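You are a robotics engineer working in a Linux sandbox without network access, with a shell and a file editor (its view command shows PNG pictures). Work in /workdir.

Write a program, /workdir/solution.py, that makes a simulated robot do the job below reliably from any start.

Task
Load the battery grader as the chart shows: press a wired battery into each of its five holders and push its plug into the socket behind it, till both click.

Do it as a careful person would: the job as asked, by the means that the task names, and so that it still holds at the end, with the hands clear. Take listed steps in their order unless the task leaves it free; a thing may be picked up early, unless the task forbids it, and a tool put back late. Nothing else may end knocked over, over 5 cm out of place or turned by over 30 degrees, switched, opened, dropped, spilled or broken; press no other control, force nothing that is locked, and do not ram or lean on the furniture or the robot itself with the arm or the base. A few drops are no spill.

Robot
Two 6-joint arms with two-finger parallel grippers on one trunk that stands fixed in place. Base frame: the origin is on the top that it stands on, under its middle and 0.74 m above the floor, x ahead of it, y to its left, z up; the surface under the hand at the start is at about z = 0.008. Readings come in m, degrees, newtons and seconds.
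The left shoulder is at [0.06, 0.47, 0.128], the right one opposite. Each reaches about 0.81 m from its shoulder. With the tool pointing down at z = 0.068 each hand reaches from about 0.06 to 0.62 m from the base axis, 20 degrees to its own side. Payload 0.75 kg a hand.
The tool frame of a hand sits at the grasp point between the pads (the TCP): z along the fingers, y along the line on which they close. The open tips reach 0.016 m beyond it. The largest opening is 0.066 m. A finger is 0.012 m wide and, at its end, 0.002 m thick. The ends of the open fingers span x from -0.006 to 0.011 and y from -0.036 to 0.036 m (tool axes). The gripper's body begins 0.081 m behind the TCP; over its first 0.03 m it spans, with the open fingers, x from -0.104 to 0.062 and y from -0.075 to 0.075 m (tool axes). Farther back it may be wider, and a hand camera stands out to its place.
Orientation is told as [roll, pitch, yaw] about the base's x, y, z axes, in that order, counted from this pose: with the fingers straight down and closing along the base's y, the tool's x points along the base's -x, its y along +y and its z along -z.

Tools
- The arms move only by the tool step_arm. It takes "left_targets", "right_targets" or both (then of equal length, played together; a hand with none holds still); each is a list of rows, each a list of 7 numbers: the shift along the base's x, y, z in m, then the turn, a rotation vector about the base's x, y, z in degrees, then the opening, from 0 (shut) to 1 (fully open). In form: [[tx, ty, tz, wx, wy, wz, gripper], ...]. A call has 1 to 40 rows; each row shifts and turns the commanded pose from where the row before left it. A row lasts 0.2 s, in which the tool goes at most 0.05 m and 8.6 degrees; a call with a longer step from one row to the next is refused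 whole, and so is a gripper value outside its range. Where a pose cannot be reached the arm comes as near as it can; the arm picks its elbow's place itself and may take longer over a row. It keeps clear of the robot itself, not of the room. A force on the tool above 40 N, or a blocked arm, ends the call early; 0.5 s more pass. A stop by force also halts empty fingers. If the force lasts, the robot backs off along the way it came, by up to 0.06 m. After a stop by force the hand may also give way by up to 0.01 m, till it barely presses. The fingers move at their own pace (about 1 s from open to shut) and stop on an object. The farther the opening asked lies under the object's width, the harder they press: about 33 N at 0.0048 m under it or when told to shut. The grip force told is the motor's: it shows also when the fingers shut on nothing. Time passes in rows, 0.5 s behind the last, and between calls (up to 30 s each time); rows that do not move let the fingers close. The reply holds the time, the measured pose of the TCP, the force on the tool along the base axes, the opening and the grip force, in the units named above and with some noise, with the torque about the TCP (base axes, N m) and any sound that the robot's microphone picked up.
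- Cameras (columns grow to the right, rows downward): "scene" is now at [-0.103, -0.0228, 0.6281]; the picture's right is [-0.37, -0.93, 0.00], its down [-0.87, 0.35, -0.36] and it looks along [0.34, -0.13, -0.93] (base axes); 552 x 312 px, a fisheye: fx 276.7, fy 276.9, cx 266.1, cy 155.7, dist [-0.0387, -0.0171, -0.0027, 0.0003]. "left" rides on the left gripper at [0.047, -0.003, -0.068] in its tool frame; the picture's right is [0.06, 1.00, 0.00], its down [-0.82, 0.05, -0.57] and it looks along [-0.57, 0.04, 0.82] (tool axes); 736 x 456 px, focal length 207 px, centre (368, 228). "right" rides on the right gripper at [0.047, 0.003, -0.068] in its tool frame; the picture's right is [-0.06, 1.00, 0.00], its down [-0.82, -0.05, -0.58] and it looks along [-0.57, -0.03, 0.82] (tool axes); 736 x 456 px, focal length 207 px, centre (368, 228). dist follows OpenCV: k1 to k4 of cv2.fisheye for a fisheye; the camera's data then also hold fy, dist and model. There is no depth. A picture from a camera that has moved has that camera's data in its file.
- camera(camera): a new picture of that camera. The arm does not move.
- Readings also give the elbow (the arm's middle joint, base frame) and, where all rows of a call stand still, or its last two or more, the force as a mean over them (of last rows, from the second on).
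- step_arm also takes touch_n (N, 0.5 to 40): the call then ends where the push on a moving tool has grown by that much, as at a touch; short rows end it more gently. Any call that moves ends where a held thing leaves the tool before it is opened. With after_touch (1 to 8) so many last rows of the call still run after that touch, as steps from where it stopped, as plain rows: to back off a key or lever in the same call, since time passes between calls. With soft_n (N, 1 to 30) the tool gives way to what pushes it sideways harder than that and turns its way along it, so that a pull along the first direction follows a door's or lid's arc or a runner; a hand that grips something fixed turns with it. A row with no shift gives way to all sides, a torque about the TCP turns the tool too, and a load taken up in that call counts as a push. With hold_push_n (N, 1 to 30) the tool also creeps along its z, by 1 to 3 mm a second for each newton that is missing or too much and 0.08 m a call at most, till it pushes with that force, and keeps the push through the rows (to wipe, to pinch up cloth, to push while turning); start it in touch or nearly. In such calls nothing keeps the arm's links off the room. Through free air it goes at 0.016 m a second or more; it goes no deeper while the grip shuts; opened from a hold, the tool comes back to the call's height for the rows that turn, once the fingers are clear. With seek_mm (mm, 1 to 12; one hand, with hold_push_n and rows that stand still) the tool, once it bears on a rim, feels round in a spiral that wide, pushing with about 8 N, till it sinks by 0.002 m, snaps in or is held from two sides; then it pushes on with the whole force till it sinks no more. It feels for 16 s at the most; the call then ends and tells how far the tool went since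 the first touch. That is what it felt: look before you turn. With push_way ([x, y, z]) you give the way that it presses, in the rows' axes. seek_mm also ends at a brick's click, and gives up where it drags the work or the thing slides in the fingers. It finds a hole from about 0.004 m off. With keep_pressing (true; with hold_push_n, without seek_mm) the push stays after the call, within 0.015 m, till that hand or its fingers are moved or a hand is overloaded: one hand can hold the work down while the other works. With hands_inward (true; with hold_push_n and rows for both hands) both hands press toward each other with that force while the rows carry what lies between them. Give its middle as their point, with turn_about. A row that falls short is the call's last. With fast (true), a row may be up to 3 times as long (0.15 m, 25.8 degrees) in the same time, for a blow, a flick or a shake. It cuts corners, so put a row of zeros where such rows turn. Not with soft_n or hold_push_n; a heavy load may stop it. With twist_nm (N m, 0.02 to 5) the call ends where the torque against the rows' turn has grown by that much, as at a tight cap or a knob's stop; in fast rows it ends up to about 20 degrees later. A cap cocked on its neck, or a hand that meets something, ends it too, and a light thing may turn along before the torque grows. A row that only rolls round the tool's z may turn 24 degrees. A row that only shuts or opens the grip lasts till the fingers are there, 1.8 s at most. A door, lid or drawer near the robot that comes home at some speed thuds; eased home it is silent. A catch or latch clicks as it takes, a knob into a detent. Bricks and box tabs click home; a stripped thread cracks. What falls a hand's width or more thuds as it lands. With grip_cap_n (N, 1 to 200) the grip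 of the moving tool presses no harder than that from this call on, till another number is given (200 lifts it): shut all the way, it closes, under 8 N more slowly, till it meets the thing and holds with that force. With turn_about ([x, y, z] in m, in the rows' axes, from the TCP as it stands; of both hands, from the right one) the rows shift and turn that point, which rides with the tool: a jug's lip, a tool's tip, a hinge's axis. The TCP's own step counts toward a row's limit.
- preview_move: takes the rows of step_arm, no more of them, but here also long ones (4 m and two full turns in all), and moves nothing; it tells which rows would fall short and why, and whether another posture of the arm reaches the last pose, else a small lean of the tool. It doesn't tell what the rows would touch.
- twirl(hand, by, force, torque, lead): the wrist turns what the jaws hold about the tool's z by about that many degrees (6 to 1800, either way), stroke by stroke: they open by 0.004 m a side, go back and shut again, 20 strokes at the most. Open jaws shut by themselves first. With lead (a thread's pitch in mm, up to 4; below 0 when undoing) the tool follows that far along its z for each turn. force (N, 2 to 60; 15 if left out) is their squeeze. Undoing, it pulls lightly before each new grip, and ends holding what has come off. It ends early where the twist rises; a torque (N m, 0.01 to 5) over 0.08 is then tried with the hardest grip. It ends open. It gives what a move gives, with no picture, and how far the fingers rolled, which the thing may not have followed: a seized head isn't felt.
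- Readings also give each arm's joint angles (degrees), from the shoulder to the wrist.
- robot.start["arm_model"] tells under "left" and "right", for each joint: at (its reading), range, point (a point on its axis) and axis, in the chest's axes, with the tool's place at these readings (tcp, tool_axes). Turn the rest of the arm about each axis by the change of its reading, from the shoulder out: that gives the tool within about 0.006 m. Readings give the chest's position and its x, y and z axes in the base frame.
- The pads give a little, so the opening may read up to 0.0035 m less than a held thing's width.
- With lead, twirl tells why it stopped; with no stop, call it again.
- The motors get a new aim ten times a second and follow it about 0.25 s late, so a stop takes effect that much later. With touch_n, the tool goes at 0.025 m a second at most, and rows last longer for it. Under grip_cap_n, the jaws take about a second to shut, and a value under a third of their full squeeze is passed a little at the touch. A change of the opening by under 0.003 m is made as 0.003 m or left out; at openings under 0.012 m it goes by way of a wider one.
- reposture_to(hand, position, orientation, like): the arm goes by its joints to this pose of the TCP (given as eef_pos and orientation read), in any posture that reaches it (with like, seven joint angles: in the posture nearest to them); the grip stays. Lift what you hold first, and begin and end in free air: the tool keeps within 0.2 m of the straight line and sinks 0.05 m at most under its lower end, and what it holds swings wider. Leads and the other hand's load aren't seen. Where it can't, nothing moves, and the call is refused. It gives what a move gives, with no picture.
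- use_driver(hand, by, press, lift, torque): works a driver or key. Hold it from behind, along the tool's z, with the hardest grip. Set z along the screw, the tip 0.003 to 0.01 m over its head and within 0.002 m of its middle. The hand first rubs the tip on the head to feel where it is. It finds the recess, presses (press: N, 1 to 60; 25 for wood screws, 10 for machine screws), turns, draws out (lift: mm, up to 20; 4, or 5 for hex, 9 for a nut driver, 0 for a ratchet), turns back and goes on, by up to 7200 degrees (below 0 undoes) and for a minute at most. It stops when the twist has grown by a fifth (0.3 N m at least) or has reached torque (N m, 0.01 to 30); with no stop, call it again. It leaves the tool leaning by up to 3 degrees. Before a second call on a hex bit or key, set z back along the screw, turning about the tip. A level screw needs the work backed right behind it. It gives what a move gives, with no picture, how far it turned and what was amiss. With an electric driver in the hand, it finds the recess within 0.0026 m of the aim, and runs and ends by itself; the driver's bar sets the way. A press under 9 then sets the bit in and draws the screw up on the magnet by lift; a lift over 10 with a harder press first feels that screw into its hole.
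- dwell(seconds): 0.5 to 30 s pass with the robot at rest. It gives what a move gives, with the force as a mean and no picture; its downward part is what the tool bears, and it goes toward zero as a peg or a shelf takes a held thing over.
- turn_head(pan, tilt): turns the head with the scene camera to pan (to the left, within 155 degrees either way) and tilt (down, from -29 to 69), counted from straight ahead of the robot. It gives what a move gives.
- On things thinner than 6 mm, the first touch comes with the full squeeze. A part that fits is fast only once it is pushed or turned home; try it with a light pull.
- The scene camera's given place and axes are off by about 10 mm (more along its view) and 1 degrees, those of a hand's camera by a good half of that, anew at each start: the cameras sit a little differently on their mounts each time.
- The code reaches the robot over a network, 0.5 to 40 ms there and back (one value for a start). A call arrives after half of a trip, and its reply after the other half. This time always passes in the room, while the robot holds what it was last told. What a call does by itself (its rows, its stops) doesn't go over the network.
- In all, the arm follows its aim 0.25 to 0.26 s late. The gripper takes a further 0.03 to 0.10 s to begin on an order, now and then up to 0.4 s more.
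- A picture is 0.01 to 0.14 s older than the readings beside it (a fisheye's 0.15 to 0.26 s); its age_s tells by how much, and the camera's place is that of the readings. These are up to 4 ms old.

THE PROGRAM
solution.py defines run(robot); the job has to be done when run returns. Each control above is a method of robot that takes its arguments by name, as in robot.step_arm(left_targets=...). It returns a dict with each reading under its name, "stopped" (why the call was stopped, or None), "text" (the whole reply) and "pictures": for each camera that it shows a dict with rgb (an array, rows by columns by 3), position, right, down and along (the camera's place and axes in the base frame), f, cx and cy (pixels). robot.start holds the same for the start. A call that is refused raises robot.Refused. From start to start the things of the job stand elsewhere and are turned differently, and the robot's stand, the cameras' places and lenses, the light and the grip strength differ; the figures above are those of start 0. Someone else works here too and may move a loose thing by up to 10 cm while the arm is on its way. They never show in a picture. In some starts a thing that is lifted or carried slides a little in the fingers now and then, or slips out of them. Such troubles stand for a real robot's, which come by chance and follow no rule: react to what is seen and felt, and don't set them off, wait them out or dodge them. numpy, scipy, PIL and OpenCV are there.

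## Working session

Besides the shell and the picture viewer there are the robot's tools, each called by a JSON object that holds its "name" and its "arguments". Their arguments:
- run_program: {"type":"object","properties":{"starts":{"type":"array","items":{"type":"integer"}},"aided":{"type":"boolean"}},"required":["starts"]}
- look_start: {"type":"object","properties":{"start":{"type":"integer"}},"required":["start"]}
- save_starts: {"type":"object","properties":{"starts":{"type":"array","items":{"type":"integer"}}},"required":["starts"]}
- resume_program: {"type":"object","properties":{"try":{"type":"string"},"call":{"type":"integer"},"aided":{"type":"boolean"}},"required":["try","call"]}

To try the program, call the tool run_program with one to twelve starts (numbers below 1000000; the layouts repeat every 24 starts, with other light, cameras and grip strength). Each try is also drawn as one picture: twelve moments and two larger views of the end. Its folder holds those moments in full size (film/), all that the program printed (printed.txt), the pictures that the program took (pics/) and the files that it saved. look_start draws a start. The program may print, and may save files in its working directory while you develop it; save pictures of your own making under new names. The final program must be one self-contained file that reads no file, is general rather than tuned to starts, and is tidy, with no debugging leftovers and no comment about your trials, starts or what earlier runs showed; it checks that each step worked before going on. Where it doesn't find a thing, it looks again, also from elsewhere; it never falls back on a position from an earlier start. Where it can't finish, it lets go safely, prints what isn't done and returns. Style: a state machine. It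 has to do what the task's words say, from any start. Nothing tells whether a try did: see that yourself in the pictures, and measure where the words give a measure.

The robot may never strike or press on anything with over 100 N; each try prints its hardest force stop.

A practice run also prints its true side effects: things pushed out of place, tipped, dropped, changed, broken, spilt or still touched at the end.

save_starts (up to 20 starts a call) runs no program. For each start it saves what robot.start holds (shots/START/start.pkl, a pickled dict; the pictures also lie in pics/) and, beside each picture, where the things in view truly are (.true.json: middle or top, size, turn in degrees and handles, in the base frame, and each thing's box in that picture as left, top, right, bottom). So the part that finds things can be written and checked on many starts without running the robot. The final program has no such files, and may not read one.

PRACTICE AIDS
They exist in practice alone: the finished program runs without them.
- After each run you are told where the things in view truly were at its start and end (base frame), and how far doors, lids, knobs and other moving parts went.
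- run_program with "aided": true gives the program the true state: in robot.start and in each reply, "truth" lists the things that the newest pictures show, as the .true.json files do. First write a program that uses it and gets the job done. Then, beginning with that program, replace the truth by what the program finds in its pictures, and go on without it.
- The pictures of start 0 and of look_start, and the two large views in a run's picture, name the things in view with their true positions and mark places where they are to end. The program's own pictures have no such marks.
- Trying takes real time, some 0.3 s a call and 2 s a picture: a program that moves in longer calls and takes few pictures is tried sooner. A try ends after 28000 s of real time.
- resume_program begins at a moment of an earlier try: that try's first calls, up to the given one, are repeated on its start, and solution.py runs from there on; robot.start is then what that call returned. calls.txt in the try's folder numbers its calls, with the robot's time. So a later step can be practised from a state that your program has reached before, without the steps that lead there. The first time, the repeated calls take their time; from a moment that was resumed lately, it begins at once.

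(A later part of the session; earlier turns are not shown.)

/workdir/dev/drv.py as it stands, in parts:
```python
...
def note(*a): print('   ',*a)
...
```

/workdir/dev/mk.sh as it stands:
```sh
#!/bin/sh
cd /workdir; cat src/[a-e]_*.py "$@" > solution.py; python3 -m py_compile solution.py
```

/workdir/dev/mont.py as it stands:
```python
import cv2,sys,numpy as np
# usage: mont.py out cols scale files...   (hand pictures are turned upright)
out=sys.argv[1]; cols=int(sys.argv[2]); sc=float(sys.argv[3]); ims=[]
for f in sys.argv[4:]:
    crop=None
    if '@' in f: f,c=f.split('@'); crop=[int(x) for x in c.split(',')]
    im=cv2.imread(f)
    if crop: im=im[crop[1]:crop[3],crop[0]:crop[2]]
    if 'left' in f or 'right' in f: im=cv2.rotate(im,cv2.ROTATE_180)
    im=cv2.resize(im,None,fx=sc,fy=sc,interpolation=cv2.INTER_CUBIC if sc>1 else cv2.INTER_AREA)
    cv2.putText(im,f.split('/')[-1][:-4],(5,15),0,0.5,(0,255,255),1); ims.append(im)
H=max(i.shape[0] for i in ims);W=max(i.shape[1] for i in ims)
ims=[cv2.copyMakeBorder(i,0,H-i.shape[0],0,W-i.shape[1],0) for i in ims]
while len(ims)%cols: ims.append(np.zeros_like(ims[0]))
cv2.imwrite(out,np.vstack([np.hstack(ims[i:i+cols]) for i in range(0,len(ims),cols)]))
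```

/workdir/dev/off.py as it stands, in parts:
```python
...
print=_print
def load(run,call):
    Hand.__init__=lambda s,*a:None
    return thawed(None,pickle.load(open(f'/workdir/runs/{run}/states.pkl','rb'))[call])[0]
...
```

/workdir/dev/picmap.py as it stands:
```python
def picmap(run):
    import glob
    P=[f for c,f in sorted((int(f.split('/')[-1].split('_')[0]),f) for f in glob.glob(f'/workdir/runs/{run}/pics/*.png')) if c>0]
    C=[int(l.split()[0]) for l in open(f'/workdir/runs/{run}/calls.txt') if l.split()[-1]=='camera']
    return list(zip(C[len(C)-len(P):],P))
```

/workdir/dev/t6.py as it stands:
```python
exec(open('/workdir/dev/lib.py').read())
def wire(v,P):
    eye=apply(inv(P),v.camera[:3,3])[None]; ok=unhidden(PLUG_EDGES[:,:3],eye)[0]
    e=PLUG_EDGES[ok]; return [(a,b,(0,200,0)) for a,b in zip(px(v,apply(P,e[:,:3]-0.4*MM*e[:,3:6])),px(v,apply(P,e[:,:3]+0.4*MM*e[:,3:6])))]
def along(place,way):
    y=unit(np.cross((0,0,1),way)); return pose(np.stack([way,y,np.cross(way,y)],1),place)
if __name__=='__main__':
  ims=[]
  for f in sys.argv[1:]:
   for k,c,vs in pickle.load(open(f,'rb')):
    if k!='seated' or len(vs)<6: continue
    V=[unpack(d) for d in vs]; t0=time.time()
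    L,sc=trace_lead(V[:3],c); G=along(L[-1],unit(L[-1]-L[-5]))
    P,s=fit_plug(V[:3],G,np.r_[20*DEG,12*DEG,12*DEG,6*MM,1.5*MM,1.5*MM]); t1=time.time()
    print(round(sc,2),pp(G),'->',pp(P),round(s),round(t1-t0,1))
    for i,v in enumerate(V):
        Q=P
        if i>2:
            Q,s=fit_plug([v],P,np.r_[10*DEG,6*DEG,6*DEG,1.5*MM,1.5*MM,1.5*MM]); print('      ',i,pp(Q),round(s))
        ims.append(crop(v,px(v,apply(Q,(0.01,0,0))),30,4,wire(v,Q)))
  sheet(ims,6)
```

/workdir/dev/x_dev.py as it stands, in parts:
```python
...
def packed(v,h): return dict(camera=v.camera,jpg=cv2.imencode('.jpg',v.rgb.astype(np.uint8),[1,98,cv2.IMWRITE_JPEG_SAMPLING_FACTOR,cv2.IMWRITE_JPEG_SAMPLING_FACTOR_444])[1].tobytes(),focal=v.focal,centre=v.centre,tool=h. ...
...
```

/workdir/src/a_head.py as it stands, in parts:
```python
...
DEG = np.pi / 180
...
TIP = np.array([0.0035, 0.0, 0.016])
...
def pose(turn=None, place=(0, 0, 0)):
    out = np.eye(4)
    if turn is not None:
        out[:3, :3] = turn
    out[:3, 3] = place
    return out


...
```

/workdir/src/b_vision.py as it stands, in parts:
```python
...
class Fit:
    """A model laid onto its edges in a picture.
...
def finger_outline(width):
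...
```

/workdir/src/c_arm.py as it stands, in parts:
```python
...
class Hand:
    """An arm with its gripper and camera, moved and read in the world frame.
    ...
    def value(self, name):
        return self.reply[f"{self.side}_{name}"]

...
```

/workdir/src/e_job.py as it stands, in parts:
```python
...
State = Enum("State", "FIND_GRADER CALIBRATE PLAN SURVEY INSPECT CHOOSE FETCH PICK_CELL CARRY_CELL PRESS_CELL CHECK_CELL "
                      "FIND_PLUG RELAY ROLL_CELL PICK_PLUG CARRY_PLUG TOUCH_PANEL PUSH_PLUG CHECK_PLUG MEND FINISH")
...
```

{"name": "run_program", "arguments": {"starts": [48,51,52,55,56,57,59,61,64,68,71,60]}}

```text
start 48: the program ran to its end; ended at 929 s after 769 calls; force stops 0; side effects: none; picture: runs/066_start48/film.png
truly, at the start (base frame, m): red battery lead middle [0.414, 0.308, 0.003]; wired battery middle [0.315, 0.32, 0.009], turned -101.0 degrees; white lead plug middle [0.491, 0.286, 0.004], turned -101.0 degrees; red battery lead middle [0.394, 0.239, 0.003]; wired battery middle [0.296, 0.263, 0.009], turned -99.0 degrees; white lead plug middle [0.474, 0.236, 0.004], turned -99.0 degrees; red battery lead middle [0.24, 0.18, 0.003]; wired battery middle [0.147, 0.142, 0.009], turned -72.0 degrees; white lead plug middle [0.318, 0.197, 0.004], turned -72.0 degrees; red battery lead middle [0.465, -0.386, 0.003]; wired battery middle [0.364, -0.386, 0.009], turned -85.0 degrees; red battery lead middle [0.284, -0.376, 0.003]; wired battery middle [0.197, -0.326, 0.009], turned -125.0 degrees; white lead plug middle [0.344, -0.429, 0.004], turned -125.0 degrees; loading chart middle [0.658, -0.058, 0.133], turned -88.0 degrees
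truly, at the end (base frame, m): red battery lead middle [0.401, 0.068, 0.021]; wired battery middle [0.33, 0.052, 0.021], turned -90.0 degrees; white lead plug middle [0.45, 0.052, 0.034], turned -90.0 degrees; red battery lead middle [0.406, -0.029, 0.021]; wired battery middle [0.331, -0.014, 0.021], turned -90.0 degrees; white lead plug middle [0.45, -0.014, 0.034], turned -90.0 degrees; red battery lead middle [0.401, -0.062, 0.022]; wired battery middle [0.33, -0.08, 0.021], turned -90.0 degrees; white lead plug middle [0.45, -0.08, 0.034], turned -90.0 degrees; red battery lead middle [0.401, -0.23, 0.022]; wired battery middle [0.331, -0.212, 0.021], turned -90.0 degrees; white lead plug middle [0.45, -0.212, 0.034], turned -90.0 degrees; red battery lead middle [0.406, -0.132, 0.021]; wired battery middle [0.331, -0.146, 0.021], turned -90.0 degrees; white lead plug middle [0.45, -0.146, 0.034], turned -90.0 degrees
seated [0, 1, 2, 3, 4] plugged {0, 1, 2, 3, 4}

start 51: the simulator could not run this start; take another

start 52: the program ran to its end; ended at 1065 s after 841 calls; force stops 1, the hardest at 40 N; side effects: none; picture: runs/066_start52/film.png
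truly, at the start (base frame, m): red battery lead middle [0.411, 0.363, 0.003]; wired battery middle [0.311, 0.349, 0.009], turned -86.0 degrees; white lead plug middle [0.49, 0.362, 0.004], turned -86.0 degrees; red battery lead middle [0.307, 0.304, 0.003]; wired battery middle [0.226, 0.363, 0.009], turned -121.0 degrees; white lead plug middle [0.381, 0.271, 0.004], turned -121.0 degrees; red battery lead middle [0.386, 0.226, 0.003]; wired battery middle [0.289, 0.252, 0.009], turned -109.0 degrees; white lead plug middle [0.459, 0.192, 0.004], turned -109.0 degrees; red battery lead middle [0.212, -0.234, 0.003]; wired battery middle [0.128, -0.178, 0.009], turned -118.0 degrees; white lead plug middle [0.287, -0.263, 0.004], turned -118.0 degrees; red battery lead middle [0.306, -0.376, 0.003]; wired battery middle [0.213, -0.415, 0.009], turned -72.0 degrees; white lead plug middle [0.384, -0.36, 0.004], turned -72.0 degrees; loading chart middle [0.665, -0.045, 0.133], turned -91.0 degrees
truly, at the end (base frame, m): red battery lead middle [0.402, 0.052, 0.021]; wired battery middle [0.33, 0.036, 0.021], turned -90.0 degrees; white lead plug middle [0.45, 0.036, 0.034], turned -90.0 degrees; red battery lead middle [0.405, 0.087, 0.021]; wired battery middle [0.33, 0.102, 0.021], turned -90.0 degrees; white lead plug middle [0.45, 0.102, 0.034], turned -90.0 degrees; red battery lead middle [0.401, -0.013, 0.022]; wired battery middle [0.33, -0.03, 0.021], turned -90.0 degrees; white lead plug middle [0.45, -0.03, 0.034], turned -90.0 degrees; red battery lead middle [0.401, -0.114, 0.022]; wired battery middle [0.33, -0.096, 0.021], turned -90.0 degrees; white lead plug middle [0.45, -0.096, 0.034], turned -90.0 degrees; red battery lead middle [0.405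, -0.147, 0.021]; wired battery middle [0.33, -0.162, 0.021], turned -90.0 degrees; white lead plug middle [0.45, -0.162, 0.034], turned -90.0 degrees
SETBACK 227 4 PICK_CELL: the fingers do not get around it
SETBACK 350 4 PRESS_CELL: the battery did not click into its holder
seated [0, 1, 2, 3, 4] plugged {0, 1, 2, 3, 4}

start 55: the program ran to its end; ended at 993 s after 796 calls; force stops 0; side effects: none; picture: runs/066_start55/film.png
truly, at the start (base frame, m): red battery lead middle [0.309, 0.29, 0.003]; wired battery middle [0.209, 0.295, 0.009], turned -97.0 degrees; white lead plug middle [0.387, 0.273, 0.004], turned -97.0 degrees; red battery lead middle [0.117, 0.201, 0.003]; wired battery middle [0.019, 0.219, 0.009], turned -95.0 degrees; red battery lead middle [0.17, 0.16, 0.003]; wired battery middle [0.069, 0.159, 0.009], turned -94.0 degrees; white lead plug middle [0.248, 0.146, 0.004], turned -94.0 degrees; red battery lead middle [0.128, -0.301, 0.003]; wired battery middle [0.123, -0.273, 0.009], turned 95.0 degrees; white lead plug middle [0.208, -0.302, 0.004], turned -79.0 degrees; red battery lead middle [0.327, -0.385, 0.003]; wired battery middle [0.228, -0.4, 0.009], turned -86.0 degrees; white lead plug middle [0.407, -0.389, 0.004], turned -86.0 degrees; loading chart middle [0.506, -0.09, 0.133], turned -91.0 degrees
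truly, at the end (base frame, m): red battery lead middle [0.253, 0.068, 0.021]; wired battery middle [0.181, 0.052, 0.021], turned -90.0 degrees; white lead plug middle [0.3, 0.052, 0.034], turned -90.0 degrees; red battery lead middle [0.256, -0.029, 0.021]; wired battery middle [0.181, -0.014, 0.021], turned -90.0 degrees; white lead plug middle [0.3, -0.014, 0.034], turned -90.0 degrees; red battery lead middle [0.251, -0.063, 0.021]; wired battery middle [0.179, -0.08, 0.021], turned -90.0 degrees; white lead plug middle [0.3, -0.08, 0.034], turned -90.0 degrees; red battery lead middle [0.244, -0.194, 0.021]; wired battery middle [0.181, -0.212, 0.021], turned -90.0 degrees; white lead plug middle [0.3, -0.212, 0.034], turned -90.0 degrees; red battery lead middle [0.256, -0.131, 0.021]; wired battery middle [0.181, -0.146, 0.021], turned -90.0 degrees; white lead plug middle [0.3, -0.146, 0.034], turned -91.0 degrees; lanyard box middle [0.55, 0.66, 0.038], turned -92.0 degrees
seated [0, 1, 2, 3, 4] plugged {0, 1, 2, 3, 4}

start 56: the simulator could not run this start; take another

start 57: the program ran to its end; ended at 945 s after 754 calls; force stops 0; side effects: none; picture: runs/066_start57/film.png
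truly, at the start (base frame, m): red battery lead middle [0.379, 0.262, 0.006]; wired battery middle [0.285, 0.301, 0.009], turned -105.0 degrees; white lead plug middle [0.454, 0.226, 0.004], turned -113.0 degrees; red battery lead middle [0.353, 0.264, 0.003]; wired battery middle [0.256, 0.24, 0.009], turned -71.0 degrees; white lead plug middle [0.425, 0.3, 0.004], turned -71.0 degrees; red battery lead middle [0.232, 0.204, 0.005]; wired battery middle [0.175, 0.156, 0.009], turned 8.0 degrees; white lead plug middle [0.315, 0.208, 0.004], turned -85.0 degrees; red battery lead middle [0.21, -0.311, 0.003]; wired battery middle [0.121, -0.265, 0.009], turned -112.0 degrees; white lead plug middle [0.287, -0.332, 0.004], turned -112.0 degrees; red battery lead middle [0.368, -0.399, 0.003]; wired battery middle [0.293, -0.466, 0.009], turned -53.0 degrees; white lead plug middle [0.436, -0.358, 0.004], turned -53.0 degrees; loading chart middle [0.608, -0.043, 0.133], turned -90.0 degrees
truly, at the end (base frame, m): red battery lead middle [0.357, -0.079, 0.024]; wired battery middle [0.281, -0.08, 0.021], turned -90.0 degrees; white lead plug middle [0.399, -0.08, 0.034], turned -90.0 degrees; red battery lead middle [0.355, -0.029, 0.021]; wired battery middle [0.281, -0.014, 0.021], turned -90.0 degrees; white lead plug middle [0.4, -0.014, 0.034], turned -90.0 degrees; red battery lead middle [0.346, 0.038, 0.024]; wired battery middle [0.281, 0.052, 0.021], turned -90.0 degrees; white lead plug middle [0.4, 0.052, 0.034], turned -90.0 degrees; red battery lead middle [0.352, -0.164, 0.022]; wired battery middle [0.281, -0.146, 0.021], turned -90.0 degrees; white lead plug middle [0.4, -0.146, 0.034], turned -90.0 degrees; red battery lead middle [0.356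, -0.198, 0.022]; wired battery middle [0.281, -0.212, 0.021], turned -90.0 degrees; white lead plug middle [0.4, -0.212, 0.034], turned -90.0 degrees
seated [0, 1, 2, 3, 4] plugged {0, 1, 2, 3, 4}

start 59: the program ran to its end; ended at 303 s after 245 calls; force stops 0; side effects: none; picture: runs/066_start59/film.png
truly, at the start (base frame, m): red battery lead middle [0.215, 0.314, 0.003]; wired battery middle [0.116, 0.302, 0.009], turned -87.0 degrees; white lead plug middle [0.295, 0.312, 0.004], turned -87.0 degrees; red battery lead middle [0.219, 0.252, 0.003]; wired battery middle [0.119, 0.265, 0.009], turned -92.0 degrees; white lead plug middle [0.299, 0.259, 0.004], turned -92.0 degrees; red battery lead middle [0.227, 0.168, 0.003]; wired battery middle [0.13, 0.144, 0.009], turned -81.0 degrees; white lead plug middle [0.307, 0.173, 0.004], turned -81.0 degrees; red battery lead middle [0.42, -0.376, 0.003]; wired battery middle [0.344, -0.31, 0.009], turned -125.0 degrees; white lead plug middle [0.49, -0.414, 0.004], turned -125.0 degrees; red battery lead middle [0.261, -0.435, 0.003]; wired battery middle [0.174, -0.383, 0.009], turned -126.0 degrees; white lead plug middle [0.32, -0.488, 0.004], turned -126.0 degrees; loading chart middle [0.616, -0.156, 0.133], turned -92.0 degrees
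truly, at the end (base frame, m): wired battery middle [0.116, 0.302, 0.009], turned -87.0 degrees; wired battery middle [0.119, 0.265, 0.009], turned -92.0 degrees; wired battery middle [0.13, 0.144, 0.009], turned -81.0 degrees; white lead plug middle [0.307, 0.173, 0.004], turned -81.0 degrees; red battery lead middle [0.42, -0.376, 0.003]; wired battery middle [0.344, -0.31, 0.009], turned -125.0 degrees; white lead plug middle [0.49, -0.414, 0.004], turned -125.0 degrees; red battery lead middle [0.261, -0.435, 0.003]; wired battery middle [0.174, -0.383, 0.009], turned -126.0 degrees; white lead plug middle [0.32, -0.488, 0.004], turned -126.0 degrees
SETBACK 25 None CALIBRATE: the right camera does not find the grader
SETBACK 49 None CALIBRATE: the right camera does not find the grader
SETBACK 73 None CALIBRATE: the right camera does not find the grader
SETBACK 97 None CALIBRATE: the right camera does not find the grader
SETBACK 121 None CALIBRATE: the right camera does not find the grader
SETBACK 145 None CALIBRATE: the right camera does not find the grader
SETBACK 169 None CALIBRATE: the right camera does not find the grader
SETBACK 193 None CALIBRATE: the right camera does not find the grader
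SETBACK 217 None CALIBRATE: the right camera does not find the grader
SETBACK 241 None CALIBRATE: the right camera does not find the grader
Not done: CH 1 has no battery.
Not done: CH 2 has no battery.
Not done: CH 3 has no battery.
Not done: CH 4 has no battery.
Not done: CH 5 has no battery.
seated [] plugged set()

start 61: the program ran to its end; ended at 1598 s after 1279 calls; force stops 0; side effects: none; picture: runs/066_start61/film.png
truly, at the start (base frame, m): red battery lead middle [0.325, 0.328, 0.003]; wired battery middle [0.227, 0.312, 0.009], turned -85.0 degrees; white lead plug middle [0.405, 0.328, 0.004], turned -85.0 degrees; red battery lead middle [0.262, 0.194, 0.004]; wired battery middle [0.258, 0.171, 0.009], turned 101.0 degrees; white lead plug middle [0.3, 0.233, 0.005], turned -83.0 degrees; red battery lead middle [0.246, 0.161, 0.021]; wired battery middle [0.185, 0.209, 0.009], turned -148.0 degrees; white lead plug middle [0.308, 0.154, 0.005], turned -113.0 degrees; red battery lead middle [0.251, -0.311, 0.003]; wired battery middle [0.153, -0.287, 0.009], turned -99.0 degrees; white lead plug middle [0.331, -0.314, 0.004], turned -99.0 degrees; red battery lead middle [0.302, -0.426, 0.003]; wired battery middle [0.213, -0.472, 0.009], turned -67.0 degrees; white lead plug middle [0.379, -0.403, 0.004], turned -67.0 degrees; loading chart middle [0.604, -0.106, 0.133], turned -90.0 degrees
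truly, at the end (base frame, m): red battery lead middle [0.355, -0.064, 0.021]; wired battery middle [0.28, -0.08, 0.021], turned -90.0 degrees; white lead plug middle [0.4, -0.08, 0.034], turned -90.0 degrees; red battery lead middle [0.346, 0.031, 0.029]; wired battery middle [0.281, 0.052, 0.021], turned -90.0 degrees; white lead plug middle [0.398, 0.052, 0.035], turned -90.0 degrees; red battery lead middle [0.353, -0.025, 0.02]; wired battery middle [0.279, -0.014, 0.022], turned 90.0 degrees; white lead plug middle [0.4, -0.014, 0.034], turned 90.0 degrees; red battery lead middle [0.351, -0.164, 0.022]; wired battery middle [0.28, -0.146, 0.021], turned -90.0 degrees; white lead plug middle [0.4, -0.146, 0.034], turned -90.0 degrees; red battery lead middle [0.355, -0.197, 0.021]; wired battery middle [0.28, -0.212, 0.021], turned -90.0 degrees; white lead plug middle [0.4, -0.212, 0.034], turned -90.0 degrees
SETBACK 546 0 TOUCH_PANEL: the plug does not get to the panel
SETBACK 1066 2 TOUCH_PANEL: the plug does not click into its socket
seated [0, 1, 2, 3, 4] plugged {0, 1, 2, 3, 4}

start 64: the simulator could not run this start; take another

start 68: the program ran to its end; ended at 937 s after 759 calls; force stops 0; side effects: none; picture: runs/066_start68/film.png
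truly, at the start (base frame, m): red battery lead middle [0.405, 0.294, 0.003]; wired battery middle [0.306, 0.309, 0.009], turned -103.0 degrees; white lead plug middle [0.481, 0.269, 0.004], turned -103.0 degrees; red battery lead middle [0.202, 0.114, 0.003]; wired battery middle [0.102, 0.12, 0.009], turned -88.0 degrees; white lead plug middle [0.281, 0.126, 0.004], turned -88.0 degrees; red battery lead middle [0.298, 0.242, 0.003]; wired battery middle [0.23, 0.239, 0.009], turned -120.0 degrees; white lead plug middle [0.36, 0.238, 0.004], turned -86.0 degrees; red battery lead middle [0.348, -0.39, 0.003]; wired battery middle [0.251, -0.367, 0.009], turned -98.0 degrees; white lead plug middle [0.428, -0.392, 0.004], turned -98.0 degrees; red battery lead middle [0.28, -0.382, 0.008]; wired battery middle [0.185, -0.386, 0.009], turned -122.0 degrees; white lead plug middle [0.359, -0.357, 0.004], turned -90.0 degrees; loading chart middle [0.614, -0.073, 0.133], turned -89.0 degrees
truly, at the end (base frame, m): red battery lead middle [0.351, 0.002, 0.022]; wired battery middle [0.279, -0.014, 0.021], turned -90.0 degrees; white lead plug middle [0.4, -0.014, 0.034], turned -90.0 degrees; red battery lead middle [0.355, -0.095, 0.021]; wired battery middle [0.28, -0.08, 0.021], turned -90.0 degrees; white lead plug middle [0.4, -0.08, 0.034], turned -90.0 degrees; red battery lead middle [0.35, 0.072, 0.026]; wired battery middle [0.28, 0.052, 0.021], turned -90.0 degrees; white lead plug middle [0.4, 0.052, 0.034], turned -90.0 degrees; red battery lead middle [0.354, -0.163, 0.021]; wired battery middle [0.28, -0.146, 0.021], turned -90.0 degrees; white lead plug middle [0.4, -0.146, 0.034], turned -90.0 degrees; red battery lead middle [0.35, -0.198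, 0.028]; wired battery middle [0.28, -0.212, 0.021], turned -90.0 degrees; white lead plug middle [0.4, -0.212, 0.034], turned -90.0 degrees; lanyard box middle [0.65, 0.66, 0.038], turned -92.0 degrees
SETBACK 402 4 PICK_PLUG: the fingers do not have it by its sides
seated [0, 1, 2, 3, 4] plugged {0, 1, 2, 3, 4}

start 71: the program ran to its end; ended at 979 s after 789 calls; force stops 0; side effects: none; picture: runs/066_start71/film.png
truly, at the start (base frame, m): red battery lead middle [0.483, 0.322, 0.003]; wired battery middle [0.385, 0.34, 0.009], turned -104.0 degrees; white lead plug middle [0.559, 0.296, 0.004], turned -104.0 degrees; red battery lead middle [0.418, 0.192, 0.004]; wired battery middle [0.321, 0.219, 0.009], turned -110.0 degrees; white lead plug middle [0.489, 0.157, 0.004], turned -110.0 degrees; red battery lead middle [0.471, 0.211, 0.003]; wired battery middle [0.387, 0.156, 0.009], turned -62.0 degrees; white lead plug middle [0.545, 0.241, 0.004], turned -62.0 degrees; red battery lead middle [0.294, -0.285, 0.003]; wired battery middle [0.197, -0.261, 0.009], turned -99.0 degrees; white lead plug middle [0.374, -0.289, 0.004], turned -99.0 degrees; red battery lead middle [0.364, -0.428, 0.003]; wired battery middle [0.264, -0.433, 0.009], turned -92.0 degrees; white lead plug middle [0.444, -0.441, 0.004], turned -92.0 degrees; loading chart middle [0.655, -0.091, 0.133], turned -89.0 degrees
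truly, at the end (base frame, m): red battery lead middle [0.402, 0.003, 0.021]; wired battery middle [0.331, -0.014, 0.021], turned -90.0 degrees; white lead plug middle [0.45, -0.014, 0.034], turned -91.0 degrees; red battery lead middle [0.4, 0.068, 0.031]; wired battery middle [0.331, 0.052, 0.022], turned -90.0 degrees; white lead plug middle [0.45, 0.052, 0.034], turned -89.0 degrees; red battery lead middle [0.402, -0.063, 0.021]; wired battery middle [0.331, -0.08, 0.021], turned -90.0 degrees; white lead plug middle [0.45, -0.08, 0.034], turned -90.0 degrees; red battery lead middle [0.401, -0.164, 0.023]; wired battery middle [0.33, -0.146, 0.021], turned -90.0 degrees; white lead plug middle [0.45, -0.146, 0.034], turned -90.0 degrees; red battery lead middle [0.405, -0.197, 0.021]; wired battery middle [0.33, -0.212, 0.021], turned -90.0 degrees; white lead plug middle [0.45, -0.212, 0.034], turned -91.0 degrees
seated [0, 1, 2, 3, 4] plugged {0, 1, 2, 3, 4}

start 60: the program ran to its end; ended at 1157 s after 895 calls; force stops 0; side effects: none; picture: runs/066_start60/film.png
truly, at the start (base frame, m): red battery lead middle [0.242, 0.383, 0.003]; wired battery middle [0.15, 0.343, 0.009], turned -70.0 degrees; white lead plug middle [0.319, 0.404, 0.004], turned -70.0 degrees; red battery lead middle [0.366, 0.315, 0.003]; wired battery middle [0.267, 0.325, 0.009], turned -90.0 degrees; white lead plug middle [0.446, 0.324, 0.004], turned -90.0 degrees; red battery lead middle [0.417, 0.21, 0.003]; wired battery middle [0.318, 0.196, 0.009], turned -86.0 degrees; white lead plug middle [0.497, 0.207, 0.004], turned -86.0 degrees; red battery lead middle [0.286, -0.234, 0.004]; wired battery middle [0.274, -0.222, 0.01], turned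 45.0 degrees; white lead plug middle [0.356, -0.257, 0.004], turned -63.0 degrees; red battery lead middle [0.294, -0.392, 0.003]; wired battery middle [0.205, -0.438, 0.009], turned -68.0 degrees; white lead plug middle [0.371, -0.371, 0.004], turned -68.0 degrees; loading chart middle [0.66, -0.034, 0.133], turned -90.0 degrees
truly, at the end (base frame, m): red battery lead middle [0.401, 0.119, 0.022]; wired battery middle [0.331, 0.102, 0.021], turned -90.0 degrees; white lead plug middle [0.45, 0.102, 0.034], turned -90.0 degrees; red battery lead middle [0.406, 0.021, 0.021]; wired battery middle [0.331, 0.036, 0.021], turned -90.0 degrees; white lead plug middle [0.45, 0.036, 0.034], turned -90.0 degrees; red battery lead middle [0.402, -0.013, 0.021]; wired battery middle [0.331, -0.03, 0.021], turned -90.0 degrees; white lead plug middle [0.45, -0.03, 0.034], turned -90.0 degrees; red battery lead middle [0.392, -0.141, 0.026]; wired battery middle [0.331, -0.162, 0.021], turned -90.0 degrees; white lead plug middle [0.45, -0.162, 0.034], turned -90.0 degrees; red battery lead middle [0.404, -0.081, 0.021]; wired battery middle [0.329, -0.096, 0.021], turned -90.0 degrees; white lead plug middle [0.45, -0.096, 0.034], turned -90.0 degrees
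seated [0, 1, 2, 3, 4] plugged {0, 1, 2, 3, 4}
```

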